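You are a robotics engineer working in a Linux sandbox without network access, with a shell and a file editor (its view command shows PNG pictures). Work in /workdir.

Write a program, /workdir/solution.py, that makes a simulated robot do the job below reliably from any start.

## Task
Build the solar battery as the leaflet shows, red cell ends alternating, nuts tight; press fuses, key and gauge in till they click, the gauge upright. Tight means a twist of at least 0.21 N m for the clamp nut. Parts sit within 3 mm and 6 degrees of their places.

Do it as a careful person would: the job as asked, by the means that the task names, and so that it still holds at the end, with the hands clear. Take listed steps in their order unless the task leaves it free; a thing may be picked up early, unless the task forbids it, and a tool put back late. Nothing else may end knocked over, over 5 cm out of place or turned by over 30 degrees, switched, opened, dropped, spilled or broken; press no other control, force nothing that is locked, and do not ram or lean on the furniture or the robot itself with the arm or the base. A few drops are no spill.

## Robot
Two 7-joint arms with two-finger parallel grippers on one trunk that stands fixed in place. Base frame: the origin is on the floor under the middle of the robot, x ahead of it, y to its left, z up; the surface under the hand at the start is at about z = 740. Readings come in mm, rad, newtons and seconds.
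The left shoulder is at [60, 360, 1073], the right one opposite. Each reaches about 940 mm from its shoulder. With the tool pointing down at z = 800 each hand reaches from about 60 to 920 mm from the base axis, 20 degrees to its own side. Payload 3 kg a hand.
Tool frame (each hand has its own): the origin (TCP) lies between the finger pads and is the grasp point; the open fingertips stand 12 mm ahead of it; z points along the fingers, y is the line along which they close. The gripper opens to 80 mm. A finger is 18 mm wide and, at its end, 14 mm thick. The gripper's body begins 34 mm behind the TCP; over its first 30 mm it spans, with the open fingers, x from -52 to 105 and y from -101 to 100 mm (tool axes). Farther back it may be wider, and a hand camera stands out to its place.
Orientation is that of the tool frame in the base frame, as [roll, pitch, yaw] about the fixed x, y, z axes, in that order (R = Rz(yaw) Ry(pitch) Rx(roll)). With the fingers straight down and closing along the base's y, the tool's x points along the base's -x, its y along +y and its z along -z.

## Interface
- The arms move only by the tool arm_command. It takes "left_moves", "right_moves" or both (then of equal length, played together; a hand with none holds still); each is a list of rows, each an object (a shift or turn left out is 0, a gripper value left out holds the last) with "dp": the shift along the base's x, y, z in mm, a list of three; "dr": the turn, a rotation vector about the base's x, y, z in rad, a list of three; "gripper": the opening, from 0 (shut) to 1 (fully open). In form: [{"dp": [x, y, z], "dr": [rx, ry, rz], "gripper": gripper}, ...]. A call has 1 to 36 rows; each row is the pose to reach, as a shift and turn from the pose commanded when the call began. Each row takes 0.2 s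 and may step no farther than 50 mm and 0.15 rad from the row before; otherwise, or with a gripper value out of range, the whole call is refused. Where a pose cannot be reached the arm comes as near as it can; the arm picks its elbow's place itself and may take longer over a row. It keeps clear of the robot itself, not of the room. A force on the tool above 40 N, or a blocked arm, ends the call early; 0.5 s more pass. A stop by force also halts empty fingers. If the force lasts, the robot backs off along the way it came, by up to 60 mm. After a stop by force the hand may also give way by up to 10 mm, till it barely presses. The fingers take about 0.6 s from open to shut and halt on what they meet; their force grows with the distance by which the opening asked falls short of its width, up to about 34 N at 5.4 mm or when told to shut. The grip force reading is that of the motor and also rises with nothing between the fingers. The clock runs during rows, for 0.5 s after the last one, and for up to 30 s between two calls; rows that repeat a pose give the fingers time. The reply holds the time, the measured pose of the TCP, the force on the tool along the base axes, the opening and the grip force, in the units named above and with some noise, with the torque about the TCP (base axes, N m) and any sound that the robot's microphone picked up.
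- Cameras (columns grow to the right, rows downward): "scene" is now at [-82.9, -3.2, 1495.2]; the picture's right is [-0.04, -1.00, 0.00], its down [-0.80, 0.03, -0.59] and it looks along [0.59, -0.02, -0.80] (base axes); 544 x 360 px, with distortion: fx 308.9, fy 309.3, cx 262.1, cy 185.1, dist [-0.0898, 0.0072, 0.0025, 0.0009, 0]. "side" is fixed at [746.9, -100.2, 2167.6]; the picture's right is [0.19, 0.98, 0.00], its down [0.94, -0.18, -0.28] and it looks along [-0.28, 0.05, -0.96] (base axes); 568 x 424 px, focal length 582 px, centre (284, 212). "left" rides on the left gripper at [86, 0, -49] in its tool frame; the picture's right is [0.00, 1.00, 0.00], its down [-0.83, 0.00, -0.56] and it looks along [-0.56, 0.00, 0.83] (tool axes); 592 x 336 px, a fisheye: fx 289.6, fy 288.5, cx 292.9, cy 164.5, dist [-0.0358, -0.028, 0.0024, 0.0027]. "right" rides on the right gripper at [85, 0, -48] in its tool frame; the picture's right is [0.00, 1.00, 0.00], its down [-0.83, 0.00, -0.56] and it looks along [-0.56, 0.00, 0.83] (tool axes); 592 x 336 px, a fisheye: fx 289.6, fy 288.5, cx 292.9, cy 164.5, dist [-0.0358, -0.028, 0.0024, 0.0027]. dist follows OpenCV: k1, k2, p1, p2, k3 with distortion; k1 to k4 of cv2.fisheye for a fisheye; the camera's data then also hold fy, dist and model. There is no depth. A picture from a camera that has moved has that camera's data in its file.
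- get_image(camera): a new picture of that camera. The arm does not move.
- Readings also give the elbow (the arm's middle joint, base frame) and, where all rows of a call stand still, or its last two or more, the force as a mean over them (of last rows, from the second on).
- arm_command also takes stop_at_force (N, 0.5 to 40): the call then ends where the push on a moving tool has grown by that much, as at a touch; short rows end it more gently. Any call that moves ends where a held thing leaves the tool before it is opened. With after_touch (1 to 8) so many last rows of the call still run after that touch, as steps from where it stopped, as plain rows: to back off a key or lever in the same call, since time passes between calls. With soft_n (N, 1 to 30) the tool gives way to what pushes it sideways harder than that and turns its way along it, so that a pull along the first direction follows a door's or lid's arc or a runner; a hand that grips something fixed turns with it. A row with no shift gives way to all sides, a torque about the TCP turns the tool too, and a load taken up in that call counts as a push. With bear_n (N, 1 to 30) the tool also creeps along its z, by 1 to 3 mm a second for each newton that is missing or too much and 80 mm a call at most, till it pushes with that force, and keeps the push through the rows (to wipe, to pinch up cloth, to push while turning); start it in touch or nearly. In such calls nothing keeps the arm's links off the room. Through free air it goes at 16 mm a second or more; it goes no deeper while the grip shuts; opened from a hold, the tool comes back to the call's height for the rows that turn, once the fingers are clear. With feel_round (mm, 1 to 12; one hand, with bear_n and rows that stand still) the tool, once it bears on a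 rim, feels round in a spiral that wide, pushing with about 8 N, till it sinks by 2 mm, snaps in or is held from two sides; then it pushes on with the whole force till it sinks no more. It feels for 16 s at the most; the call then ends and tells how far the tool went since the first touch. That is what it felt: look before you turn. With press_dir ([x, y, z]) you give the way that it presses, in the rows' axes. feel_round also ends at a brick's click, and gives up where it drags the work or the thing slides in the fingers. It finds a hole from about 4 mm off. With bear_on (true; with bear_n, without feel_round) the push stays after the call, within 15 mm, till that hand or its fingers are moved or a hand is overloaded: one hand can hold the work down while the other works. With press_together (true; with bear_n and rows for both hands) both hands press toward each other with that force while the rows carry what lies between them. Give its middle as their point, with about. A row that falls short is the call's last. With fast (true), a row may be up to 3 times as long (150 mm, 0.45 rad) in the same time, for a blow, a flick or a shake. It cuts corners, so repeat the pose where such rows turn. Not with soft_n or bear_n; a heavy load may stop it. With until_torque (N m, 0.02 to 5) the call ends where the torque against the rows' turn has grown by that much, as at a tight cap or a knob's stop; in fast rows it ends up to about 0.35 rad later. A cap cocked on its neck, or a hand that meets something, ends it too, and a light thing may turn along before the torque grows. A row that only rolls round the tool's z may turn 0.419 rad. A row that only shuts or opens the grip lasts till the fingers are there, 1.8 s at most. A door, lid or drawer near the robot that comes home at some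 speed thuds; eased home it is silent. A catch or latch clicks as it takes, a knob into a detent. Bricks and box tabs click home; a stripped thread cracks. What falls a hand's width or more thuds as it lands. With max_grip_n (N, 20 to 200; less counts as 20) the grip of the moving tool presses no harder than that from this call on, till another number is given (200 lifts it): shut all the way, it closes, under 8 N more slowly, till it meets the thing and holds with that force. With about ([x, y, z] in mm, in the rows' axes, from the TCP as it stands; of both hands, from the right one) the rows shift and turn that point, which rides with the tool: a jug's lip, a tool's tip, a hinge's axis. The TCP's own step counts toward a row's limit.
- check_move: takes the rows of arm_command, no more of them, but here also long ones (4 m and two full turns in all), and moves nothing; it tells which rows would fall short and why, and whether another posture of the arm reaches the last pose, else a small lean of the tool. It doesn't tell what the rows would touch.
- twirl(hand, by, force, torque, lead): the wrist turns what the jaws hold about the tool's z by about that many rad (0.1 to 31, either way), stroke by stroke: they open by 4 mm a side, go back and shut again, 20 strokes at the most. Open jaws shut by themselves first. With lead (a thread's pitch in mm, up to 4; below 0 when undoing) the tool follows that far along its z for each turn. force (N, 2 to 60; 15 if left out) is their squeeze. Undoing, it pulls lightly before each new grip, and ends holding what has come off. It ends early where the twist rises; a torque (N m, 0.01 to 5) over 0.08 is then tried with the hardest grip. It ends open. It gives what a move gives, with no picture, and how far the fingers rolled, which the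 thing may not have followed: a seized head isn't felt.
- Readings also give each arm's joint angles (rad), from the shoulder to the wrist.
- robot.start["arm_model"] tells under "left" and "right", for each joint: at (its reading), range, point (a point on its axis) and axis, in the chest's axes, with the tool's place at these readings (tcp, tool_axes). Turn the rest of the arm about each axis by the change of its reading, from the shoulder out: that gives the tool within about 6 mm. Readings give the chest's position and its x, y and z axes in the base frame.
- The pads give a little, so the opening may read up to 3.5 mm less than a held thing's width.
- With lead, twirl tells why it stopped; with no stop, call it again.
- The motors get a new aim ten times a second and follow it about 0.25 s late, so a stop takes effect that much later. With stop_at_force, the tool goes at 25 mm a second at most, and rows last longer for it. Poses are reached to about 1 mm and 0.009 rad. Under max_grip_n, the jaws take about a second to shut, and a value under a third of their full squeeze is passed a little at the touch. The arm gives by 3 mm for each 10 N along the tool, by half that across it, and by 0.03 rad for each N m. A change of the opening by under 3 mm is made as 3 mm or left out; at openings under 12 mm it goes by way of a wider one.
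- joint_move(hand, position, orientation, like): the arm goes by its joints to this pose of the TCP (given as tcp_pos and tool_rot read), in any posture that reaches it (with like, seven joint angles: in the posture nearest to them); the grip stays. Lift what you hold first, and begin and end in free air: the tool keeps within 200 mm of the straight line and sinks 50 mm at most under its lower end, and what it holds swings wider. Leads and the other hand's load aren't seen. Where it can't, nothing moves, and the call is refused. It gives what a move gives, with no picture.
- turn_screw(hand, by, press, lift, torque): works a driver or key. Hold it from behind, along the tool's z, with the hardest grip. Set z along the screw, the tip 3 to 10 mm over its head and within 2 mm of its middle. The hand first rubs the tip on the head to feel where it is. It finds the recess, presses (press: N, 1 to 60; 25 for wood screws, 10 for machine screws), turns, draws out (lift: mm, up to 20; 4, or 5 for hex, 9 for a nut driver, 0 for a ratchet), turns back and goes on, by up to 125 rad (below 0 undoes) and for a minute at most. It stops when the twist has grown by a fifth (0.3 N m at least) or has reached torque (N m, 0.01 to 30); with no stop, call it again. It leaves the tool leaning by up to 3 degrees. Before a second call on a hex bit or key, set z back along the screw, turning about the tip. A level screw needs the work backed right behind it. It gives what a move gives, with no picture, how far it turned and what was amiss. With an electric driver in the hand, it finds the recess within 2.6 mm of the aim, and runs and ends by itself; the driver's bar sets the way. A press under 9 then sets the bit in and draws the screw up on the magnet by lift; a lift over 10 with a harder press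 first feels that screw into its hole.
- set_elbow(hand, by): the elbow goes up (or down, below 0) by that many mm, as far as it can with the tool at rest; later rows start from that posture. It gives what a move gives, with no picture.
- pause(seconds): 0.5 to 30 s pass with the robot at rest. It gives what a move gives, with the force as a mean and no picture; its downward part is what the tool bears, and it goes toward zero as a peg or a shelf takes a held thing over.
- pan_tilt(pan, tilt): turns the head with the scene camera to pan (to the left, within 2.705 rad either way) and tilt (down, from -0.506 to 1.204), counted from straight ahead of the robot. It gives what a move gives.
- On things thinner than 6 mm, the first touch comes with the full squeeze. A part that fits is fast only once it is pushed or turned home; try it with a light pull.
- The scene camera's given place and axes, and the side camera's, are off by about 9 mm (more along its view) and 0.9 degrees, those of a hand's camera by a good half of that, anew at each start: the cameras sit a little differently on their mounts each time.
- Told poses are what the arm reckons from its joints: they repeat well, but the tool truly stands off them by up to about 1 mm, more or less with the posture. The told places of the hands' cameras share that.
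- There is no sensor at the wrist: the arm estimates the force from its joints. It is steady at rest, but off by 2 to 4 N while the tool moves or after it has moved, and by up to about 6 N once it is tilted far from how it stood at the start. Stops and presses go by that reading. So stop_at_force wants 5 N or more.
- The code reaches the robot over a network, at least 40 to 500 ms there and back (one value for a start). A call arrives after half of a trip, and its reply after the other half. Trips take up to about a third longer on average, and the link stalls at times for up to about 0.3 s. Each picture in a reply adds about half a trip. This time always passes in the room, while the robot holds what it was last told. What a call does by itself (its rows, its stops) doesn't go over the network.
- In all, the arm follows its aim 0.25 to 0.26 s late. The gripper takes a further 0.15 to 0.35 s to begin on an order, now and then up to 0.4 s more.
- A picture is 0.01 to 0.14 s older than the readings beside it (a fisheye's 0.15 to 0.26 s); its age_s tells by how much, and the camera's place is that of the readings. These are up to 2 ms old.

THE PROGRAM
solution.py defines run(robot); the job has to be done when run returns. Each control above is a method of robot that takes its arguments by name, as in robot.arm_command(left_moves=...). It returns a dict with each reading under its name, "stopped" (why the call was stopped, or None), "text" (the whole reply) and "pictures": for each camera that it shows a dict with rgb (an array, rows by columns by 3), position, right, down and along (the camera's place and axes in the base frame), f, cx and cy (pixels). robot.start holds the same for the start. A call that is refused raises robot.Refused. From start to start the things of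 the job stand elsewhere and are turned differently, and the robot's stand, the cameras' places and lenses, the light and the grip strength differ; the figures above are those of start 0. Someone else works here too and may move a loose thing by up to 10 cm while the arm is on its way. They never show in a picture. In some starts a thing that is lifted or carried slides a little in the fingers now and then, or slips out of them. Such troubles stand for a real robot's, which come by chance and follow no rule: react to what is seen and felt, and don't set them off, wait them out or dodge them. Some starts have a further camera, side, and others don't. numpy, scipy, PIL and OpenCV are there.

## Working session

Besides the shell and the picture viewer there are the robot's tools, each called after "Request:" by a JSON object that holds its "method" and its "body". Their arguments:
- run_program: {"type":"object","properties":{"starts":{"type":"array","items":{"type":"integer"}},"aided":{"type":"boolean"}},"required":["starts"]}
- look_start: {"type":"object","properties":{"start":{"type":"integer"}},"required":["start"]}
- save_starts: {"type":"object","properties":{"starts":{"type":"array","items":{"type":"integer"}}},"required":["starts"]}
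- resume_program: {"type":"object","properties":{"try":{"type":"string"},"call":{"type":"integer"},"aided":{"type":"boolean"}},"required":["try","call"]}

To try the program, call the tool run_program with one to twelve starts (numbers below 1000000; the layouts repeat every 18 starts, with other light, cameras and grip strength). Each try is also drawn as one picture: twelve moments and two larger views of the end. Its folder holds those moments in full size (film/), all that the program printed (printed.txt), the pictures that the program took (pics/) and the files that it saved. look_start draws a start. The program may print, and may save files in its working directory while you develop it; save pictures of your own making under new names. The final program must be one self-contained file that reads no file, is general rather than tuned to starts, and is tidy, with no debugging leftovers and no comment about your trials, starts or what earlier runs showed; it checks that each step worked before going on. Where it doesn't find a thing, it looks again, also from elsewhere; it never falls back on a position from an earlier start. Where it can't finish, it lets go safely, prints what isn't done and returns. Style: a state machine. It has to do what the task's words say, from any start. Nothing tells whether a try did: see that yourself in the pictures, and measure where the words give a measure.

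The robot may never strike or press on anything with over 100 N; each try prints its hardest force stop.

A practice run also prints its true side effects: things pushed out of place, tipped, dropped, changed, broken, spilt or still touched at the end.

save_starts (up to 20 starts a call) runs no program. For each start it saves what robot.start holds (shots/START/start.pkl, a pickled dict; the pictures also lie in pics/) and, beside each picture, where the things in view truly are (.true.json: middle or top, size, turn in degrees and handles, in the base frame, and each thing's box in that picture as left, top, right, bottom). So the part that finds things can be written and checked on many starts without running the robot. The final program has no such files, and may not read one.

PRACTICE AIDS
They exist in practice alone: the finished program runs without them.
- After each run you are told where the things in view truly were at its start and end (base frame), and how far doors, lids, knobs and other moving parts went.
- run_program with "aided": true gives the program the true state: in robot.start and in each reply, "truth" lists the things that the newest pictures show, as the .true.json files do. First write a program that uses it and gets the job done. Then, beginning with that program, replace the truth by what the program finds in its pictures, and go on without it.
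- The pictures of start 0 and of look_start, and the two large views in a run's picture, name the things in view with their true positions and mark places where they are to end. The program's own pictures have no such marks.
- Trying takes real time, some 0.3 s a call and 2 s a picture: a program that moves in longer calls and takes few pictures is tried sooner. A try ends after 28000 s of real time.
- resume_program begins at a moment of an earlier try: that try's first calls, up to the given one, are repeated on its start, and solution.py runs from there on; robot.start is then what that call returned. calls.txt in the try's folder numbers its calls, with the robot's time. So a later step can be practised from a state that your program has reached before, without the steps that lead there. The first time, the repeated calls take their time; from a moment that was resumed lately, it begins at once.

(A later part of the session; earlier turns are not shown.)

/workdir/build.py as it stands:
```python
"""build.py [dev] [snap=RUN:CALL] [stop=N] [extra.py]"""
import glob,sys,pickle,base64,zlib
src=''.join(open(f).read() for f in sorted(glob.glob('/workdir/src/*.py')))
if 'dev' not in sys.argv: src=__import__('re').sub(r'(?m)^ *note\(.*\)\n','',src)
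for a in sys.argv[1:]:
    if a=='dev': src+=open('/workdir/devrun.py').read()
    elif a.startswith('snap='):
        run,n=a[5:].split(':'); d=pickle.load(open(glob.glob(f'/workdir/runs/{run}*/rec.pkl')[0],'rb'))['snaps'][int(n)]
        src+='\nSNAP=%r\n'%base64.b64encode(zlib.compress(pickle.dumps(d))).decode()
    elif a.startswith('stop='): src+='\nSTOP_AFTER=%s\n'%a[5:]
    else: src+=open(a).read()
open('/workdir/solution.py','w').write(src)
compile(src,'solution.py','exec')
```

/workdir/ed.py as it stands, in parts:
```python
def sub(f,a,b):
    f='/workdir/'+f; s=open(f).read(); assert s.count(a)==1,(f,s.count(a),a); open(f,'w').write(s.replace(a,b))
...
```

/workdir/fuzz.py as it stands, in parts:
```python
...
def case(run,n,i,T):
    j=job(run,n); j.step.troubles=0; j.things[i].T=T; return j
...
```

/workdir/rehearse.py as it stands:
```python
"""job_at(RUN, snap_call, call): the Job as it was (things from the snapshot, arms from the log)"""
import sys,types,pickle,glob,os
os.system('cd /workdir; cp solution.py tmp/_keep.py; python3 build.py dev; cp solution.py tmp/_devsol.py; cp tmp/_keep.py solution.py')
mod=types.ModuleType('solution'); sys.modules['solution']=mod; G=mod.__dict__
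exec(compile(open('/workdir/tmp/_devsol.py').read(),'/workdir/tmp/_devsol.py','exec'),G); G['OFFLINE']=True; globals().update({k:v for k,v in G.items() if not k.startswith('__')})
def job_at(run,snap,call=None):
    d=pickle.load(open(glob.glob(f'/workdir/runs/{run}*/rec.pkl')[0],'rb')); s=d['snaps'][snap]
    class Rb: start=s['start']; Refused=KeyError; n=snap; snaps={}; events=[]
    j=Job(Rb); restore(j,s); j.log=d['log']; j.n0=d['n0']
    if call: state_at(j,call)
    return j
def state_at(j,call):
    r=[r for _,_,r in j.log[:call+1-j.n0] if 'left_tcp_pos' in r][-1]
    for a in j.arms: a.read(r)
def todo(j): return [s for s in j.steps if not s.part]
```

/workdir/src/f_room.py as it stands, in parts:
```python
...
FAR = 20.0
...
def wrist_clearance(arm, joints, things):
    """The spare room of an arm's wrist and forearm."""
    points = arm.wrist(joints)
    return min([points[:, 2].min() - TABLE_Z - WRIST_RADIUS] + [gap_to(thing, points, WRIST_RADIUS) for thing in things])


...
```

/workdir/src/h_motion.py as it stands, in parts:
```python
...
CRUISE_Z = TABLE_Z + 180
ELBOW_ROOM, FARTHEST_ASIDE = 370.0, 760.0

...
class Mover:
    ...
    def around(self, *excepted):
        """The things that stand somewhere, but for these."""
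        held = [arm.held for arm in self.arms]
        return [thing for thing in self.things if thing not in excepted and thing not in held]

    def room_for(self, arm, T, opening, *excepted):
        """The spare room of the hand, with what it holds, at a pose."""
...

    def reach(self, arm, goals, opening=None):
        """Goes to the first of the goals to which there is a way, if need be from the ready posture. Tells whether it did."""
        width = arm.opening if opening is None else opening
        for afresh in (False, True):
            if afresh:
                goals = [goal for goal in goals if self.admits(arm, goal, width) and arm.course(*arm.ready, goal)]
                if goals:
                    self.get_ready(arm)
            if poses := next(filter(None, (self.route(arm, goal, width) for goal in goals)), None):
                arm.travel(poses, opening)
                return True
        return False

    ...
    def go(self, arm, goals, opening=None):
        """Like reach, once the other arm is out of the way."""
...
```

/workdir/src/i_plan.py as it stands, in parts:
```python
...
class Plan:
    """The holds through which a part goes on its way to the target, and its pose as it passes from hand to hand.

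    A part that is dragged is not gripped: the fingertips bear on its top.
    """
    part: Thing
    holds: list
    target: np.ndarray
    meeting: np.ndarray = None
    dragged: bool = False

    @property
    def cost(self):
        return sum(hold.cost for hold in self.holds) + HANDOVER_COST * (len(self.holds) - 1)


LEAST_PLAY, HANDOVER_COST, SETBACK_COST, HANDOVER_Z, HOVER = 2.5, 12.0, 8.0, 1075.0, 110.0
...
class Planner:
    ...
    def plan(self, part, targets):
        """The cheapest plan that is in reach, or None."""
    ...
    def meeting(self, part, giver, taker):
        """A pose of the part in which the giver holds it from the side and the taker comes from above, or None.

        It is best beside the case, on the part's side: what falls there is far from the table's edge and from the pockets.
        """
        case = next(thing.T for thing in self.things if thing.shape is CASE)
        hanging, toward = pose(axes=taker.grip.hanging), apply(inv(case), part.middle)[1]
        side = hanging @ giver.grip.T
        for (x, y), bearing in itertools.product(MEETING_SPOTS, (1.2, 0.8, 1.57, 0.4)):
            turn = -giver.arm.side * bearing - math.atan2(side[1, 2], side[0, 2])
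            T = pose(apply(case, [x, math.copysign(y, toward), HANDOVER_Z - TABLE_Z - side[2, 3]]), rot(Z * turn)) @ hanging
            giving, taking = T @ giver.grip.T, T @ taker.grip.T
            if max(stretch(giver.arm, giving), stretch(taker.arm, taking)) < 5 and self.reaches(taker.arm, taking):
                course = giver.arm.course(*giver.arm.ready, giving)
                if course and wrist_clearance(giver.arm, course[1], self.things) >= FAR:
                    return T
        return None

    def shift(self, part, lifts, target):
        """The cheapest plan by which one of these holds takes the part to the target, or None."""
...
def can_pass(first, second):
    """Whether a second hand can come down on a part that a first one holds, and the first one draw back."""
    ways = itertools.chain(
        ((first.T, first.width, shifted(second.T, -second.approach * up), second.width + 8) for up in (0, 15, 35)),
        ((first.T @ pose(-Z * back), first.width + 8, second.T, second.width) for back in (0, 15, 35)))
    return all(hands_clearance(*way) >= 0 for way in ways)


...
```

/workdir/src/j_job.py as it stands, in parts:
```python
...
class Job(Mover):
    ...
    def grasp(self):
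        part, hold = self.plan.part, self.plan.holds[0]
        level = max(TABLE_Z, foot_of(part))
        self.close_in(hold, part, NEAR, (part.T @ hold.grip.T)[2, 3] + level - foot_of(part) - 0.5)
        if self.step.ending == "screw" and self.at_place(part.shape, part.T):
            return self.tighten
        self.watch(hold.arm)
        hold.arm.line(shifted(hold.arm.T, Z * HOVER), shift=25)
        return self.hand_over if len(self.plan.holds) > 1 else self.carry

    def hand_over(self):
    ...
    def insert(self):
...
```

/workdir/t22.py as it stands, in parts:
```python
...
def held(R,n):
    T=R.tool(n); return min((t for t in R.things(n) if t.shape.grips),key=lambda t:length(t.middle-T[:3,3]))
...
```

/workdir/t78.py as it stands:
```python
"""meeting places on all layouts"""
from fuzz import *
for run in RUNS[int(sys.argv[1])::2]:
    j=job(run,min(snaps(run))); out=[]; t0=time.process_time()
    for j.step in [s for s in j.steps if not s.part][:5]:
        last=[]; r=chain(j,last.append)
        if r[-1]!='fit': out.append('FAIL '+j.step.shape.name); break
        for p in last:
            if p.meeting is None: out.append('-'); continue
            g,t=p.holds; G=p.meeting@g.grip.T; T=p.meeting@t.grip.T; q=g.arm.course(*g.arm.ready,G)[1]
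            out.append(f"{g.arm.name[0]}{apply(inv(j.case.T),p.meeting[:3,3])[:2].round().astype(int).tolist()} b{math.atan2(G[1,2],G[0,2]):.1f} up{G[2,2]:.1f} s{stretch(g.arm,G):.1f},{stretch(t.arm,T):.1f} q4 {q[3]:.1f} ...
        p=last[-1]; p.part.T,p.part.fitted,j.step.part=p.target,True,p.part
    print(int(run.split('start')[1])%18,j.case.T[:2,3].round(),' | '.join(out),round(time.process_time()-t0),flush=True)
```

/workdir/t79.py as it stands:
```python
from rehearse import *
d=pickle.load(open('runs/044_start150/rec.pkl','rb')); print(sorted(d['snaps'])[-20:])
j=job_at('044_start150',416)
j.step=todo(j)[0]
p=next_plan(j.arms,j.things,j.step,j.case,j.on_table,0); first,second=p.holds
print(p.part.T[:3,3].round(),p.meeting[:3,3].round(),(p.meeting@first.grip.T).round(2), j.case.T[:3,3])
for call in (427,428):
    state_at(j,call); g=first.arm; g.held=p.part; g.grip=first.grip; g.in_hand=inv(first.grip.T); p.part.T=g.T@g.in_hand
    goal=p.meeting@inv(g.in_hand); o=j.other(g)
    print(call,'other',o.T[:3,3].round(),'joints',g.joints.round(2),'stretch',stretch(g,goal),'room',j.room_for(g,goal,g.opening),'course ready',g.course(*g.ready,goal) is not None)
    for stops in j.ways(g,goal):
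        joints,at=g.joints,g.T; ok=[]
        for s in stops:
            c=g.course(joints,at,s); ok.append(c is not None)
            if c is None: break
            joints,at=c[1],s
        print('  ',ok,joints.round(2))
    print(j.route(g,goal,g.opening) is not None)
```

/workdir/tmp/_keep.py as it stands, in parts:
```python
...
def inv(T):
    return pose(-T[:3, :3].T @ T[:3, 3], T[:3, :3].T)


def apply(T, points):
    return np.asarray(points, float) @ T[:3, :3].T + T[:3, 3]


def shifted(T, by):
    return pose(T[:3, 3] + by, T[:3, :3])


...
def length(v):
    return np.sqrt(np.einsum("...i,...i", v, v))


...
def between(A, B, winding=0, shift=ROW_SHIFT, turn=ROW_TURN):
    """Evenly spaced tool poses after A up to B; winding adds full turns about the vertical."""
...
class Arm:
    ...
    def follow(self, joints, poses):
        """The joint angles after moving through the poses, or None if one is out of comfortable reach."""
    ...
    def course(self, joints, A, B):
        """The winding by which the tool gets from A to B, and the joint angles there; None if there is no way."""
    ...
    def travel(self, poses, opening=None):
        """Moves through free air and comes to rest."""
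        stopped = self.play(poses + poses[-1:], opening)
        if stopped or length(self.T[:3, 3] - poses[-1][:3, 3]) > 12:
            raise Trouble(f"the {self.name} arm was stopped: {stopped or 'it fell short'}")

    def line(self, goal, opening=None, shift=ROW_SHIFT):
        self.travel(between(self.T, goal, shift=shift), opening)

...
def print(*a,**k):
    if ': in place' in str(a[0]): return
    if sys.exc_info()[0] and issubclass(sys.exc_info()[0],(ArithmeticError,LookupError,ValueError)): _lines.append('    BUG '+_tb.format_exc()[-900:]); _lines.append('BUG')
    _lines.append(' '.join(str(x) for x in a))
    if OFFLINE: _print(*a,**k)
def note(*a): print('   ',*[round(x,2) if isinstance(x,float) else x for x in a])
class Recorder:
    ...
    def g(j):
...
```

```bash
cd /workdir; export OMP_NUM_THREADS=1 OPENBLAS_NUM_THREADS=1; cat >> t79.py <<'E'
print(g.ready[0].round(2), g.course(*g.ready,goal)); print(g.limits.round(2).T)
q=g.joints
for T in between(g.T,goal,0,45,0.135):
    q2=g.follow(q,[T]); print(None if q2 is None else q2.round(2))
    if q2 is None: break
    q=q2
E
python3 t79.py 2>&1 | tail -28; python3 t78.py 0 | cut -c1-330
```

```text
   [True, False] [ 0.38 -0.47 -0.06  2.32 -0.03  1.29  0.34]
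   [True, True, False] [ 0.38 -0.47 -0.06  2.32 -0.03  1.29  0.33]
   [True, False] [ 0.38 -0.47 -0.06  2.32 -0.03  1.29  0.34]
False
[ 0.   -0.46 -0.    2.52 -0.    1.07  0.  ] (0, array([ 1.53, -0.52, -1.36,  2.76,  2.  ,  1.2 , -2.95]))
[[-2.86 -1.73 -2.86  0.1  -2.86 -0.58 -3.65]
 [ 2.86  1.73  2.86  3.04  2.86  3.12  2.08]]
[ 0.3  -0.49 -0.28  2.55 -0.08  1.03  0.04]
[ 0.33 -0.51 -0.31  2.57 -0.02  1.   -0.04]
[ 0.36 -0.53 -0.34  2.6   0.04  0.96 -0.11]
[ 0.4  -0.56 -0.38  2.62  0.09  0.91 -0.18]
[ 0.44 -0.58 -0.41  2.65  0.15  0.87 -0.26]
[ 0.49 -0.6  -0.45  2.67  0.2   0.82 -0.34]
[ 0.53 -0.62 -0.5   2.7   0.26  0.77 -0.42]
[ 0.59 -0.64 -0.54  2.72  0.32  0.72 -0.5 ]
[ 0.65 -0.67 -0.59  2.75  0.38  0.67 -0.59]
[ 0.72 -0.69 -0.64  2.77  0.44  0.62 -0.68]
[ 0.79 -0.72 -0.7   2.79  0.5   0.56 -0.78]
[ 0.87 -0.76 -0.77  2.81  0.56  0.49 -0.88]
[ 0.96 -0.8  -0.84  2.83  0.61  0.42 -0.99]
[ 1.06 -0.87 -0.92  2.85  0.66  0.35 -1.1 ]
[ 1.16 -0.94 -0.99  2.86  0.7   0.27 -1.21]
[ 1.26 -1.03 -1.07  2.87  0.72  0.18 -1.32]
[ 1.35 -1.13 -1.15  2.88  0.73  0.1  -1.43]
[ 1.43 -1.25 -1.22  2.89  0.72  0.01 -1.54]
[ 1.5  -1.37 -1.29  2.9   0.69 -0.07 -1.64]
[ 1.56 -1.5  -1.36  2.9   0.63 -0.14 -1.74]
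None
12 [620. -50.] r[-110, -100] b1.2 up0.1 s2.0,0.7 q4 2.7 | r[-110, -100] b1.2 up0.3 s0.7,0.9 q4 2.6 | r[-110, -100] b1.2 up0.3 s0.7,0.9 q4 2.6 | - | r[-110, -100] b1.2 up0.3 s0.7,0.9 q4 2.6 | - 9
14 [620. 100.] r[-110, -100] b1.2 up0.3 s0.4,0.7 q4 2.4 | - | r[-60, -200] b1.2 up0.1 s0.3,0.9 q4 2.4 | - | l[-20, -250] b-1.2 up0.3 s0.1,0.1 q4 2.0 | - | r[-60, -200] b1.2 up0.3 s0.2,0.9 q4 2.4 | - 14
16 [670.  50.] l[-20, -250] b-1.2 up-0.1 s0.7,0.4 q4 1.6 | r[-110, -100] b1.2 up0.1 s0.2,0.6 q4 2.3 | l[-20, -250] b-1.2 up0.3 s0.7,0.3 q4 1.7 | r[-110, -100] b1.2 up0.3 s0.2,0.6 q4 2.3 | - 5
0 [520.   0.] r[-110, -100] b1.2 up0.3 s4.3,0.6 q4 2.8 | r[-60, -200] b1.2 up0.1 s1.4,1.4 q4 2.8 | - | r[-60, -200] b1.2 up0.3 s1.4,1.4 q4 2.8 | r[-60, -200] b1.2 up0.3 s1.3,1.4 q4 2.8 | - 6
2 [569. -51.] l[-20, -250] b-1.6 up0.4 s3.9,0.6 q4 1.6 | - | l[-60, 200] b-1.2 up0.3 s0.7,0.9 q4 2.7 | - | l[-60, 200] b-1.2 up0.3 s0.7,0.9 q4 2.7 | r[-110, -100] b1.2 up0.5 s1.2,0.6 q4 2.7 | - 11
4 [620. 149.] r[-110, -100] b1.2 up0.0 s0.3,0.9 q4 2.4 | r[-20, -250] b1.2 up0.3 s0.1,1.2 q4 2.3 | - | r[-20, -250] b1.2 up0.3 s0.1,1.2 q4 2.3 | - | - | r[-20, -250] b1.2 up0.3 s0.1,1.2 q4 2.3 | - 8
7 [520.  -2.] l[-20, -250] b-1.2 up0.0 s1.4,0.5 q4 1.9 | - | l[-20, -250] b-1.6 up0.3 s1.5,0.2 q4 1.9 | r[-60, -200] b1.2 up0.3 s1.4,1.4 q4 2.8 | - | r[-60, -200] b1.2 up0.3 s1.3,1.4 q4 2.8 | - 10
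11 [520. 150.] l[-20, -250] b-1.2 up0.3 s2.0,0.0 q4 2.4 | - | r[-20, -250] b1.6 up0.1 s0.2,0.5 q4 2.5 | - | r[-20, -250] b1.6 up0.1 s0.2,0.5 q4 2.5 | - | l[-20, -250] b-1.2 up0.3 s0.1,0.0 q4 2.4 | - 10
9 [520.  -0.] r[-20, -250] b1.2 up-0.3 s0.7,2.7 q4 2.7 | r[-60, -200] b1.2 up0.1 s1.4,1.4 q4 2.8 | - | l[-20, -250] b-1.6 up0.4 s1.5,0.2 q4 1.9 | r[-60, -200] b1.2 up0.5 s1.2,1.4 q4 2.8 | - 8
```

```bash
cd /workdir; export OMP_NUM_THREADS=1 OPENBLAS_NUM_THREADS=1; grep -n "meeting" *.py src/*.py | grep -v "^solution.py" | cut -c1-170; cat ed.py; cat fuzz.py | head -60
```

```text
t78.py:1:"""meeting places on all layouts"""
t78.py:9:            if p.meeting is None: out.append('-'); continue
t78.py:10:            g,t=p.holds; G=p.meeting@g.grip.T; T=p.meeting@t.grip.T; q=g.arm.course(*g.arm.ready,G)[1]
t78.py:11:            out.append(f"{g.arm.name[0]}{apply(inv(j.case.T),p.meeting[:3,3])[:2].round().astype(int).tolist()} b{math.atan2(G[1,2],G[0,2]):.1f} up{G[2,2]:.1f} 
t79.py:6:print(p.part.T[:3,3].round(),p.meeting[:3,3].round(),(p.meeting@first.grip.T).round(2), j.case.T[:3,3])
t79.py:9:    goal=p.meeting@inv(g.in_hand); o=j.other(g)
src/i_plan.py:63:    meeting: np.ndarray = None
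src/i_plan.py:141:        plan.meeting = self.meeting(plan.part, first, last) if first is not last and can_pass(first.grip, last.grip) else None
src/i_plan.py:142:        return first is last or plan.meeting is not None
src/i_plan.py:144:    def meeting(self, part, giver, taker):
src/j_job.py:316:        if not self.go(giver, [self.plan.meeting @ inv(giver.in_hand)]):
src/j_job.py:317:            raise Trouble("there is no way to the meeting place")
src/j_job.py:321:            raise Trouble("there is no way to the meeting place")
def sub(f,a,b):
    f='/workdir/'+f; s=open(f).read(); assert s.count(a)==1,(f,s.count(a),a); open(f,'w').write(s.replace(a,b))
def cut(f,a,b,new):
    """replace from the start of a up to (not including) b"""
    f='/workdir/'+f; s=open(f).read(); i=s.index(a); j=s.index(b,i) if b else len(s); open(f,'w').write(s[:i]+new+s[j:])
"""fuzz.py SEED SECONDS [moved|fallen]: random disturbance of the next part at snapshots; ideal execution of the plans. rows -> tmp/fuzz_SEED.pkl; fuzz.case(run,snap,T) rebuilds one"""
import sys,types,pickle,glob,time
mod=types.ModuleType('solution'); sys.modules['solution']=mod; G=mod.__dict__
src=''.join(open(f).read() for f in sorted(glob.glob('/workdir/src/*.py')))+open('/workdir/devrun.py').read()
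exec(compile(src,'devsol','exec'),G); G['OFFLINE']=True; globals().update({k:v for k,v in G.items() if not k.startswith('__')})
RUNS=[f'023_start{k}' for k in range(66,78)]+['025_start79','025_start80','025_start83','018_start60','018_start63','018_start64']
_c={}
def snaps(run):
    if run not in _c: _c[run]=pickle.load(open(f'/workdir/runs/{run}/rec.pkl','rb'))['snaps']
    return _c[run]
def job(run,n):
    s=snaps(run)[n]
    class Rb: start=s['start']; Refused=KeyError; n=0; snaps={}; events=[]
    j=Job(Rb); restore(j,s); j.step=next((s for s in j.steps if not s.part),None); return j
def case(run,n,i,T):
    j=job(run,n); j.step.troubles=0; j.things[i].T=T; return j
def plan_of(j,caution=0): return next_plan(j.arms,j.things,j.step,j.case,j.on_table,caution)
def chain(j,show=None):
    out=[]
    for _ in range(7):
        p=plan_of(j)
        if not p: return out+['NONE']
        g=p.holds[0].grip; other='*' if p.part.shape is not j.step.shape else ''
        if show: show(p)
        if j.at_place(p.part.shape,p.target): return out+['fit']
        out.append(other+('drag' if p.dragged else 'rough' if g.rough else 'own')); p.part.T=p.target
    return out+['LOOP']
def on(j,t):
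    c=np.rint((apply(t.T,t.shape.hull)[:,:2]-[CHART_X[0],CHART_Y[0]])/CHART_STEP).T
    return ndimage.map_coordinates(j.on_table.reshape(len(CHART_X),-1),c,order=0).mean()>0.9
if __name__=='__main__':
    seed,secs,kind=int(sys.argv[1]),float(sys.argv[2]),sys.argv[3]; rng=np.random.default_rng(seed); t0=time.time(); rows=[]
    while time.time()-t0<secs:
        run=RUNS[rng.integers(len(RUNS))]; n=int(rng.choice(list(snaps(run)))); j=job(run,n)
        if not j.step or j.lost or j.step.troubles: continue
        c=[i for i,t in enumerate(j.things) if t.shape is j.step.shape and not t.fitted]
        if not c or (kind=='moved' and j.step.shape is INSULATOR): continue
        i=int(rng.choice(c)); t=j.things[i]; a=rng.uniform(0,2*PI); d=rng.uniform(30,100) if kind=='moved' else rng.uniform(0,70 if j.step.shape is not INSULATOR else 130)
        at=(j.case.middle+np.array([rng.uniform(-130,130),rng.uniform(-170,170),0]) if 'case' in sys.argv else t.middle)+d*np.array([np.cos(a),np.sin(a),0])
        axes=rot(Z*rng.uniform(-0.5,0.5))@t.T[:3,:3] if kind=='moved' else rot(Z*rng.uniform(-PI,PI))@t.shape.rests[rng.integers(len(t.shape.rests))]
        t.T=T=resting(t.shape,axes,at,TABLE_Z)
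        gap=min(things_gap(t,o) for o in j.things if o is not t)
        if gap<1 or not on(j,t) or (gap>8 and 'tight' in sys.argv): continue
        j.things=[o for k,o in enumerate(j.things) if k==i or k not in c or o.shape is not t.shape] if False else j.things
        for k in c:
            if k!=i: j.things[k].fitted=True
        t1=time.process_time()
        try: r=chain(j)
        except Exception as e: r=['EXC '+repr(e)[:60]]
        rows.append((run,n,i,T,t.shape.name,r,time.process_time()-t1,gap)); pickle.dump(rows,open(f'tmp/fuzz_{seed}.pkl','wb'))
```

```bash
cd /workdir; ls runs | wc -l; ls runs | sed 's/_.*//' | uniq -c | tr '\n' ' '; head -30 t76.py; head -20 t75.py
```

```text
194
      1 002       1 003       1 004       1 005       3 006       6 007       8 008       1 009       1 010       1 011       1 012       1 013       1 014       6 015      12 016      12 017      12 018       1 019       1 020       1 021       1 022      12 023      12 024      12 025       1 026       1 027       1 028       1 029      12 030       1 032       1 033      12 034      12 035       1 037      12 038       1 040      12 041       1 042       4 043      12 044 from mksnap import *
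R=Plain('038_start141'); j=resurvey(R)
class Rb: start=pickle.load(open('shots/15/start.pkl','rb'))
arms=[Arm(Rb,'right'),Arm(Rb,'left')]
f=next(t for t in j.things if t.shape is FUSES['blue']); print(f.middle.round(1))
for dx in (0,-3,-6,-9):
    t=Thing(f.shape,shifted(f.T,X*dx)); lifts=list(Planner(arms,[x for x in j.things if x is not f],Counter()).lifts(t,50))
    print(dx,[len(l) for l in lifts],[round(length(outreach(h.arm,t.T@h.grip.T)[0])) for l in lifts for h in l][:6])
from mksnap import *
import dev
R=Plain('038_start141'); j=resurvey(R)
on=j.on_table.reshape(len(CHART_X),-1); print('front edge',[ (y,CHART_X[on[:,np.abs(CHART_Y-y).argmin()].argmax()]) for y in (-450,-360,-250,0,360)])
class Rb: start=pickle.load(open('shots/15/start.pkl','rb'))
arms=[Arm(Rb,'right'),Arm(Rb,'left')]; rng=np.random.default_rng(0)
for shape in (FUSES['blue'],NUT,LINK,TERMINALS['red']):
    print(shape.name)
    for x in (225,240,255,270):
        row=''
        for y in (-460,-410,-360,-310,-260):
            for yaw in (0.3,1.2):
                rest=next(t for t in j.things if t.shape is shape).T[:3,:3]
                t=Thing(shape,resting(shape,rot(Z*yaw)@rest,np.array([x,y,0.]),TABLE_Z)); t.T=shifted(t.T,(np.array([x,y,0])-t.middle)*[1,1,0])
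                row+=str(Planner(arms,[j.case],Counter()).ease(t))
            row+=' '
        print(' ',x,row,flush=True)
```

```bash
cd /workdir; export OMP_NUM_THREADS=1 OPENBLAS_NUM_THREADS=1; cat > tmp/e.py <<'E'
import sys; sys.path.insert(0,'/workdir')
from ed import *
P,J='src/i_plan.py','src/j_job.py'
sub(P,'''and its pose as it passes from hand to hand.''','''and the poses in which it can pass from hand to hand.''')
sub(P,'''    meeting: np.ndarray = None''','''    meetings: list = ()''')
sub(P,'''        plan.meeting = self.meeting(plan.part, first, last) if first is not last and can_pass(first.grip, last.grip) else None
        return first is last or plan.meeting is not None

    def meeting(self, part, giver, taker):
        """A pose of the part in which the giver holds it from the side and the taker comes from above, or None.

        It is best beside the case, on the part's side: what falls there is far from the table's edge and from the pockets.
''','''        if first is not last and can_pass(first.grip, last.grip):
            plan.meetings = list(itertools.islice(self.meetings(plan.part, first, last), 6))
        return first is last or bool(plan.meetings)

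    def meetings(self, part, giver, taker):
        """Poses of the part in which the giver holds it from the side and the taker comes from above.

        The first are beside the case, on the part's side: what falls there is far from the table's edge and from the pockets.
''')
sub(P,'''>= FAR:
                    return T
        return None
''','''>= FAR:
                    yield T
''')
sub(J,'''        if not self.go(giver, [self.plan.meeting @ inv(giver.in_hand)]):''','''        if not any(self.go(giver, [T @ inv(giver.in_hand)]) for T in self.plan.meetings):''')
sub(J,'''        hold.arm.line(shifted(hold.arm.T, Z * HOVER), shift=25)
        return self.hand_over if len(self.plan.holds) > 1 else self.carry
''','''        hold.arm.travel(self.way_up(hold.arm))
        return self.hand_over if len(self.plan.holds) > 1 else self.carry
''')
sub('src/h_motion.py','''    def reach(self, arm, goals, opening=None):''','''    def way_up(self, arm):
        """The poses that lift the held part and, as soon as there is room, take it in from the table's edge."""
        out = apply(inv(self.case.T), arm.held.middle)[0]
        inward = self.case.T[:3, 0] * np.clip(np.clip(out, -WELL_INSIDE, WELL_INSIDE) - out, -90, 90)
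        for clear in (shifted(arm.T, Z * rise) for rise in (30, 55, 80) if inward.any()):
            slant = between(clear, shifted(arm.T, Z * HOVER + inward), shift=20)
            joints = arm.follow(arm.joints, slant)
            if joints is not None and wrist_clearance(arm, joints, self.around()) >= FAR and all(
                    self.room_for(arm, T, arm.opening) >= 15 for T in [clear, *slant]):
                return between(arm.T, clear, shift=25) + slant
        return between(arm.T, shifted(arm.T, Z * HOVER), shift=25)

    def reach(self, arm, goals, opening=None):''')
sub('src/h_motion.py','''ELBOW_ROOM, FARTHEST_ASIDE = 370.0, 760.0''','''ELBOW_ROOM, FARTHEST_ASIDE, WELL_INSIDE = 370.0, 760.0, 120.0''')
E
python3 tmp/e.py; cat src/f_room.py; cat smoke.py | head -60; cat t72.py
```

```text
# ---------------------------------------------------------------- room to move

FAR = 20.0


def gap_to(thing, points, margins=0.0):
    """How far the points stay from a thing beyond their margins, up to FAR."""
    local, shape = apply(inv(thing.T), points), thing.shape
    margins = np.broadcast_to(margins, len(points))
    near = np.all(np.abs(local - shape.middle) < shape.high - shape.middle + FAR + margins[:, None], 1)
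    return (shape.distance(local[near]) - margins[near]).min(initial=FAR) if near.any() else FAR


def things_gap(a, b):
    if length(a.middle - b.middle) > a.shape.radius + b.shape.radius + FAR:
        return FAR
    return min(gap_to(q, apply(p.T, p.shape.hull)) for p, q in ((a, b), (b, a)))


def clearance(T, opening, things):
    """The spare room of a hand amid the things and over the table; below 0 the pose is too tight."""
    points = hand_points(T, opening)
    low, high = points.min(0) - FAR, points.max(0) + FAR
    least = min(FAR, (points[:, 2] - TABLE_Z - HAND_MARGINS).min() + 6) if low[2] + FAR > TABLE_Z + 0.5 else -FAR
    for thing in things:
        middle, radius = thing.middle, thing.shape.radius
        if least > -8 and np.all((middle + radius > low) & (middle - radius < high)):
            under = points[:, 2] < middle[2] + radius + FAR
            least = min(least, gap_to(thing, points[under], HAND_MARGINS[under]))
    return least


def hands_clearance(A, opening_a, B, opening_b):
    """The spare room between two hands."""
    points, least = hand_points(A, opening_a), FAR
    for hull in HAND:
        local = apply(inv(hull.placed(B, opening_b)), points)
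        near = length(local - hull.middle) < hull.radius + FAR
        least = (hull.distance(local[near]) - np.maximum(HAND_MARGINS[near], hull.margin)).min(initial=least)
    return least


def wrist_clearance(arm, joints, things):
    """The spare room of an arm's wrist and forearm."""
    points = arm.wrist(joints)
    return min([points[:, 2].min() - TABLE_Z - WRIST_RADIUS] + [gap_to(thing, points, WRIST_RADIUS) for thing in things])


def top_of(thing):
    return apply(thing.T, thing.shape.hull)[:, 2].max()


def foot_of(thing):
    return apply(thing.T, thing.shape.hull)[:, 2].min()


def level_at(points, things):
    """The height of whatever is under each of the points."""
    level = np.full(np.shape(points)[:-1], TABLE_Z)
    for thing in things:
        start, way = apply(inv(thing.T), np.multiply(points, [1, 1, 0]) + 2000 * Z), -thing.T[2, :3]
        for solid in thing.shape.solids:
            enter, leave = solid.span(start, way)
            level = np.maximum(level, np.where(leave > enter, 2000 - enter, TABLE_Z))
    return level
"""runs the built solution on the kinematic mock, with the survey's result taken from tmp/things{k}.pkl"""
import sys,pickle,os,numpy as np
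from mock import Mock
G={'__name__':'solution'}; import types; mod=types.ModuleType('solution'); sys.modules['solution']=mod; G=mod.__dict__
exec(compile(open('/workdir/solution.py').read(),'solution.py','exec'),G); G['OFFLINE']=True; globals().update({k:v for k,v in G.items() if not k.startswith('__')})
G['fit']=lambda shape,T,*a,**k:T
G['dial_upward']=lambda T,*a:T
G['note']=lambda *a:None
G['judged']=lambda s,T,*a:Thing(s,T,quality=0.9)
def _discover(j,views): j.things+=j.lost; j.lost=[]
Job.discover=_discover
G['edge_match']=lambda *a:(0.8,500)
G['juts_out']=lambda *a:0; G['is_gone']=lambda *a:False; G['oriented']=lambda t,*a:t.T
G['in_fingers']=lambda part,*a:part.T
G['colour_match']=lambda *a,**k:(np.array([100.0]),100.0)
for k in map(int,sys.argv[1:]):
    m=Mock(k,G); by={s.name:s for s in _ALL}
    def survey(j):
        th=[Thing(by[n],T) for n,T,q in pickle.load(open(f'tmp/things{k}.pkl','rb'))]; r=[t for t in th if t.shape is FULL_RACK][0]; r.shape=RACK
        j.things=th+[Thing(INSULATOR,r.T@pose([0,y,RACK_FLOOR])) for y in RACK_Y]; j.case=th[0]; m.job=j
        g=lattice(CHART_X,CHART_Y); j.on_table=(g[:,0]>240)&(g[:,0]<950)&(g[:,1]>-600)&(g[:,1]<700)
        return j.choose
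    Job.survey=survey
    if G['SNAP']:
        d=pickle.loads(G['_zl'].decompress(G['_b64'].b64decode(G['SNAP'])))
        for n,e in zip(('right','left'),d['arms']):
            a=m.arms[n]; a.T,a.joints=e['T'],e['joints']; m.state.update({n+'_tcp_pos':a.T[:3,3].tolist(),n+'_tool_rot':Rotation.from_matrix(a.T[:3,:3]).as_euler('xyz').tolist(),n+'_joint angles':a.joints.tolist(),n+'_grip_width':e['opening']})
        def rs(j,d,f=restore): f(j,d); m.job=j
        G['restore']=rs
    run(m); print('start',k,'calls',m.calls,'rows',m.rows)
"""t72.py SEED SECS: whole plan chain on random layout x start posture x jitter; prints failures and extra moves"""
from fuzz import *
import os
seed,secs=int(sys.argv[1]),float(sys.argv[2]); rng=np.random.default_rng(seed); t00=time.time()
SH=sorted(os.listdir('shots'),key=int)
def setup(run,shot,jit):
    j=job(run,min(snaps(run)))
    class Rb: start=pickle.load(open(f'shots/{shot}/start.pkl','rb'))
    j.arms=[Arm(Rb,'right'),Arm(Rb,'left')]
    M=pose([jit[0],jit[1],0])@pose(j.case.T[:3,3])@pose(axes=rot(Z*jit[2]))@pose(-j.case.T[:3,3])
    for t in j.things: t.T=M@t.T
    return j
if __name__=='__main__':
  while time.time()-t00<secs:
    run=RUNS[rng.integers(len(RUNS))]; shot=SH[rng.integers(len(SH))]; jit=np.round(rng.uniform(-1,1,3)*[12,12,0.02],3)
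    j=setup(run,shot,jit); extra=[]; t0=time.process_time()
    for j.step in [s for s in j.steps if not s.part]:
        last=[]
        r=chain(j,last.append)
        if r[-1]!='fit': extra.append(f'FAIL {j.steps.index(j.step)} {j.step.shape.name} {r}'); break
        extra+=[p.part.shape.name.split()[0]+'~'*p.holds[0].grip.rough+'!'*p.dragged for p in last[:-1]]
        p=last[-1]; p.part.T,p.part.fitted,j.step.part=p.target,True,p.part
    print(int(run.split('start')[1])%18,run,shot,jit.tolist(),extra,round(time.process_time()-t0),flush=True)
```

```bash
cd /workdir; export OMP_NUM_THREADS=1 OPENBLAS_NUM_THREADS=1; python3 - <<'E'
from ed import *
sub('src/h_motion.py','''                return between(arm.T, clear, shift=25) + slant
''','''                note("slant", out, inward[0], clear[2, 3] - arm.T[2, 3])
                return between(arm.T, clear, shift=25) + slant
''')
E
python3 build.py dev; sed "s/^G\['note'\]=lambda \*a:None/G['note']=lambda *a:print('   ',a[0],np.round(a[1:])) if a[0]=='slant' else None/" smoke.py > tmp/smoke2.py; cp tmp/smoke2.py smoke2.py; (python3 smoke2.py 0 1 3 4 5 > tmp/s1.txt 2>&1 &) ; python3 smoke2.py 6 8 11 14 16 > tmp/s2.txt 2>&1; sleep 20; cat tmp/s1.txt tmp/s2.txt | grep -v "in place" | grep -v "^@" | cut -c1-150 | tr '\n' ';' | sed 's/start/\nstart/g; s/  */ /g' | cut -c1-600
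```

```text
 [33] arm_command: heard: snap; slant [-131. 11. 30.]; [72] arm_command: heard: snap; slant [-178. 58. 30.]; [132] arm_command: heard: snap; [170] arm_command: heard: snap; slant [-229. 90. 30.]; [195] arm_command: heard: snap; slant [-220. 90. 30.]; slant [-201. 81. 30.]; slant [-237. 90. 30.]; slant [164. -44. 30.];the battery is built;calls 573 cpu 29 done 20 troubles [];
start 0 calls 368 rows 2716; slant [-128. 8. 30.]; [31] arm_command: heard: snap; slant [-301. 90. 30.]; [89] arm_command: heard: snap; slant [-234. 90. 30.]; [127] arm_command: heard: snap; [166] arm_command: heard: snap; [191] arm_command: heard: snap; slant [-127. 7. 55.]; slant [-134. 14. 55.]; slant [-141. 21. 55.]; slant [-133. 13. 30.]; slant [-157. 37. 30.]; slant [180. -60. 30.]; slant [-178. 58. 30.]; slant [-231. 90. 30.];the battery is built;calls 534 cpu 55 done 20 troubles [];
start 1 calls 340 rows 2487; [32] arm_command: heard: snap; slant [-228. 90. 30.]; [72] arm_command: heard: snap; [136] arm_command: heard: snap; slant [-153. 33. 30.]; [176] arm_command: heard: snap; slant [-133. 13. 30.]; [201] arm_command: heard: snap; slant [-223. 90. 30.]solution.py:1015: UserWarning: Gimbal lock detected. Setting third angle to zero since it is not possible to uniquely det; reply = self.robot.arm_command(**{self.name + "_moves": rows}, **options);; slant [194. -74. 30.]; slant [-154. 34. 30.]; slant [-173. 53. 30.]; slant [-157. 37. 30.];the battery is built;calls 529 cp
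start 3 calls 338 rows 2542; [33] arm_command: heard: snap; slant [-165. 45. 30.]; [73] arm_command: heard: snap; slant [-240. 90. 30.]; [137] arm_command: heard: snap; slant [-171. 51. 30.]; slant [-240. 90. 30.]; [217] arm_command: heard: snap; slant [145. -25. 30.]; [242] arm_command: heard: snap; slant [-128. 8. 55.]; slant [136. -16. 30.]; slant [-124. 4. 30.]; slant [-130. 10. 30.]; slant [-255. 90. 30.]; slant [-261. 90. 30.]; slant [-187. 67. 30.];the battery is built;calls 583 cpu 109 done 20 troubles [];
start 4 calls 375 rows 2821; [33] arm_command: heard: snap; slant [-159. 39. 30.]; [71] arm_command: heard: snap; slant [-129. 9. 30.]; [132] arm_command: heard: snap; slant [-199. 79. 30.]; [172] arm_command: heard: snap; slant [-201. 81. 30.]; [197] arm_command: heard: snap;MOCK: out of reach left [429.77 445.28 855. ];MOCK: out of reach left [429.77 445.28 925. ]; slant [-230. 90. 30.]; slant [152. -32. 30.]; slant [-212. 90. 30.]; slant [-125. 5. 30.]; slant [-208. 88. 30.]; slant [-236. 90. 30.];the battery is built;calls 562 cpu 139 done 20 troubles [];
start 5 calls 361 rows 2717;solution.py:1015: UserWarning: Gimbal lock detected. Setting third angle to zero since it is not possible to uniquely determine all angles.; reply = self.robot.arm_command(**{self.name + "_moves": rows}, **options); [34] arm_command: heard: snap; slant [-219. 90. 30.]; [74] arm_command: heard: snap; slant [-182. 62. 30.]; slant [137. -17. 30.]; [135] arm_command: heard: snap; slant [-149. 29. 30.]; [202] arm_command: heard: snap; slant [-228. 90. 30.]; [227] arm_command: heard: snap; slant [-136. 16. 30.]; slant [-167. 47. 30.]; slant [-215. 90. 30.]; slant [131. -1
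start 6 calls 367 rows 2750; [33] arm_command: heard: snap; [91] arm_command: heard: snap; slant [-154. 34. 30.]; [130] arm_command: heard: snap; [171] arm_command: heard: snap; slant [-243. 90. 30.]; [197] arm_command: heard: snap; slant [-154. 34. 55.]; slant [-146. 26. 55.]; slant [-139. 19. 55.]; slant [-245. 90. 30.]; slant [-138. 18. 30.]; slant [-181. 61. 30.]; slant [190. -70. 30.]; slant [-183. 63. 30.]; slant [-167. 47. 30.]; slant [-225. 90. 30.]; slant [-234. 90. 30.]; slant [-135. 15. 30.];the battery is built;calls 548 cpu 56 done 20 troubles [];
start 8 calls 351 rows 2716; slant [-178. 58. 30.]; [32] arm_command: heard: snap; slant [121. -1. 30.]; [92] arm_command: heard: snap; slant [121. -1. 30.]; [163] arm_command: heard: snap; slant [-178. 58. 30.]; slant [-174. 54. 30.]; [225] arm_command: heard: snap; slant [-148. 28. 30.]; [250] arm_command: heard: snap; slant [-151. 31. 30.]; slant [-182. 62. 30.]; slant [-251. 90. 30.]; slant [-159. 39. 30.]; slant [141. -21. 30.];the battery is built;calls 607 cpu 86 done 20 troubles [];
start 11 calls 389 rows 3062; [31] arm_command: heard: snap; slant [-239. 90. 30.]; [104] arm_command: heard: snap; slant [-239. 90. 30.]; [164] arm_command: heard: snap; slant [180. -60. 30.]; slant [121. -1. 30.]; [230] arm_command: heard: snap; slant [-219. 90. 30.]; [255] arm_command: heard: snap; slant [-126. 6. 55.]; slant [-126. 6. 30.]; slant [131. -11. 30.]; slant [-253. 90. 30.]; slant [-241. 90. 30.]; slant [-149. 29. 30.];the battery is built;calls 601 cpu 121 done 20 troubles [];
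start 14 calls 387 rows 2925; [35] arm_command: heard: snap; [75] arm_command: heard: snap; slant [-245. 90. 30.]; [114] arm_command: heard: snap; slant [126. -6. 30.]; [152] arm_command: heard: snap; slant [-175. 55. 30.]; [178] arm_command: heard: snap; slant [185. -65. 30.]; slant [-249. 90. 30.]; slant [-175. 55. 30.]; slant [-160. 40. 30.]; slant [-206. 86. 30.]; slant [-249. 90. 30.]; slant [-162. 42. 30.];the battery is built;calls 548 cpu 148 done 20 troubles [];
start 16 calls 350 rows 2542;
```

```bash
cd /workdir; export OMP_NUM_THREADS=1 OPENBLAS_NUM_THREADS=1; python3 - <<'E'
from ed import *
sub('src/h_motion.py','if inward.any()):','if length(inward) > 15):')
E
grep -n -B3 -A3 "MOCK: out" tmp/s1.txt | cut -c1-200; mv src src_new; cp -r old/src_run044 src; python3 build.py dev; rm -r src; mv src_new src; python3 smoke.py 5 2>&1 | grep -B2 -A2 "MOCK\|^start" | cut -c1-200; python3 build.py dev
```

```text
174-    slant [-201.   81.   30.]
175-      [197] arm_command: heard: snap
176-@202 insulating plate at [448. 448. 783.] left w8 p[-19.   0.  70.] z[ 0.3   0.   -0.96] to [570. 194. 747.] yaw -0.0 cpu 121
177:MOCK: out of reach left [429.77 445.28 855.  ]
178:MOCK: out of reach left [429.77 445.28 925.  ]
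179-@229 insulating plate at [455. 404. 783.] left w58 p[-0.  0. 69.] z[ 0.   -0.15 -0.99] to [570. 150. 747.] yaw -1.6 cpu 123
180-@250 insulating plate at [462. 359. 783.] left w8 p[ 0.  0. 69.] z[-0.15  0.   -0.99] to [340. -40. 740.] yaw 0.0 cpu 125
181-@270 insulating plate at [340. -40. 778.] left w58 p[ 0.  0. 69.] z[ 0.   -0.15 -0.99] to [570. 106. 747.] yaw -1.6 cpu 126
      [197] arm_command: heard: snap
@202 insulating plate at [448. 448. 783.] left w8 p[-19.   0.  70.] z[ 0.3   0.   -0.96] to [570. 194. 747.] yaw -0.0 cpu 13
MOCK: out of reach left [429.77 445.28 855.  ]
MOCK: out of reach left [429.77 445.28 925.  ]
@231 insulating plate at [455. 404. 783.] left w58 p[-0.  0. 69.] z[ 0.   -0.15 -0.99] to [570. 150. 747.] yaw -1.6 cpu 15
@252 insulating plate at [462. 359. 783.] left w8 p[ 0.  0. 69.] z[-0.15  0.   -0.99] to [340. -40. 740.] yaw 0.0 cpu 17
--
the battery is built
calls 564 cpu 30 done 20 troubles []
start 5 calls 363 rows 2698
```

```bash
cd /workdir; python3 build.py dev
```

```text
(no output)
```

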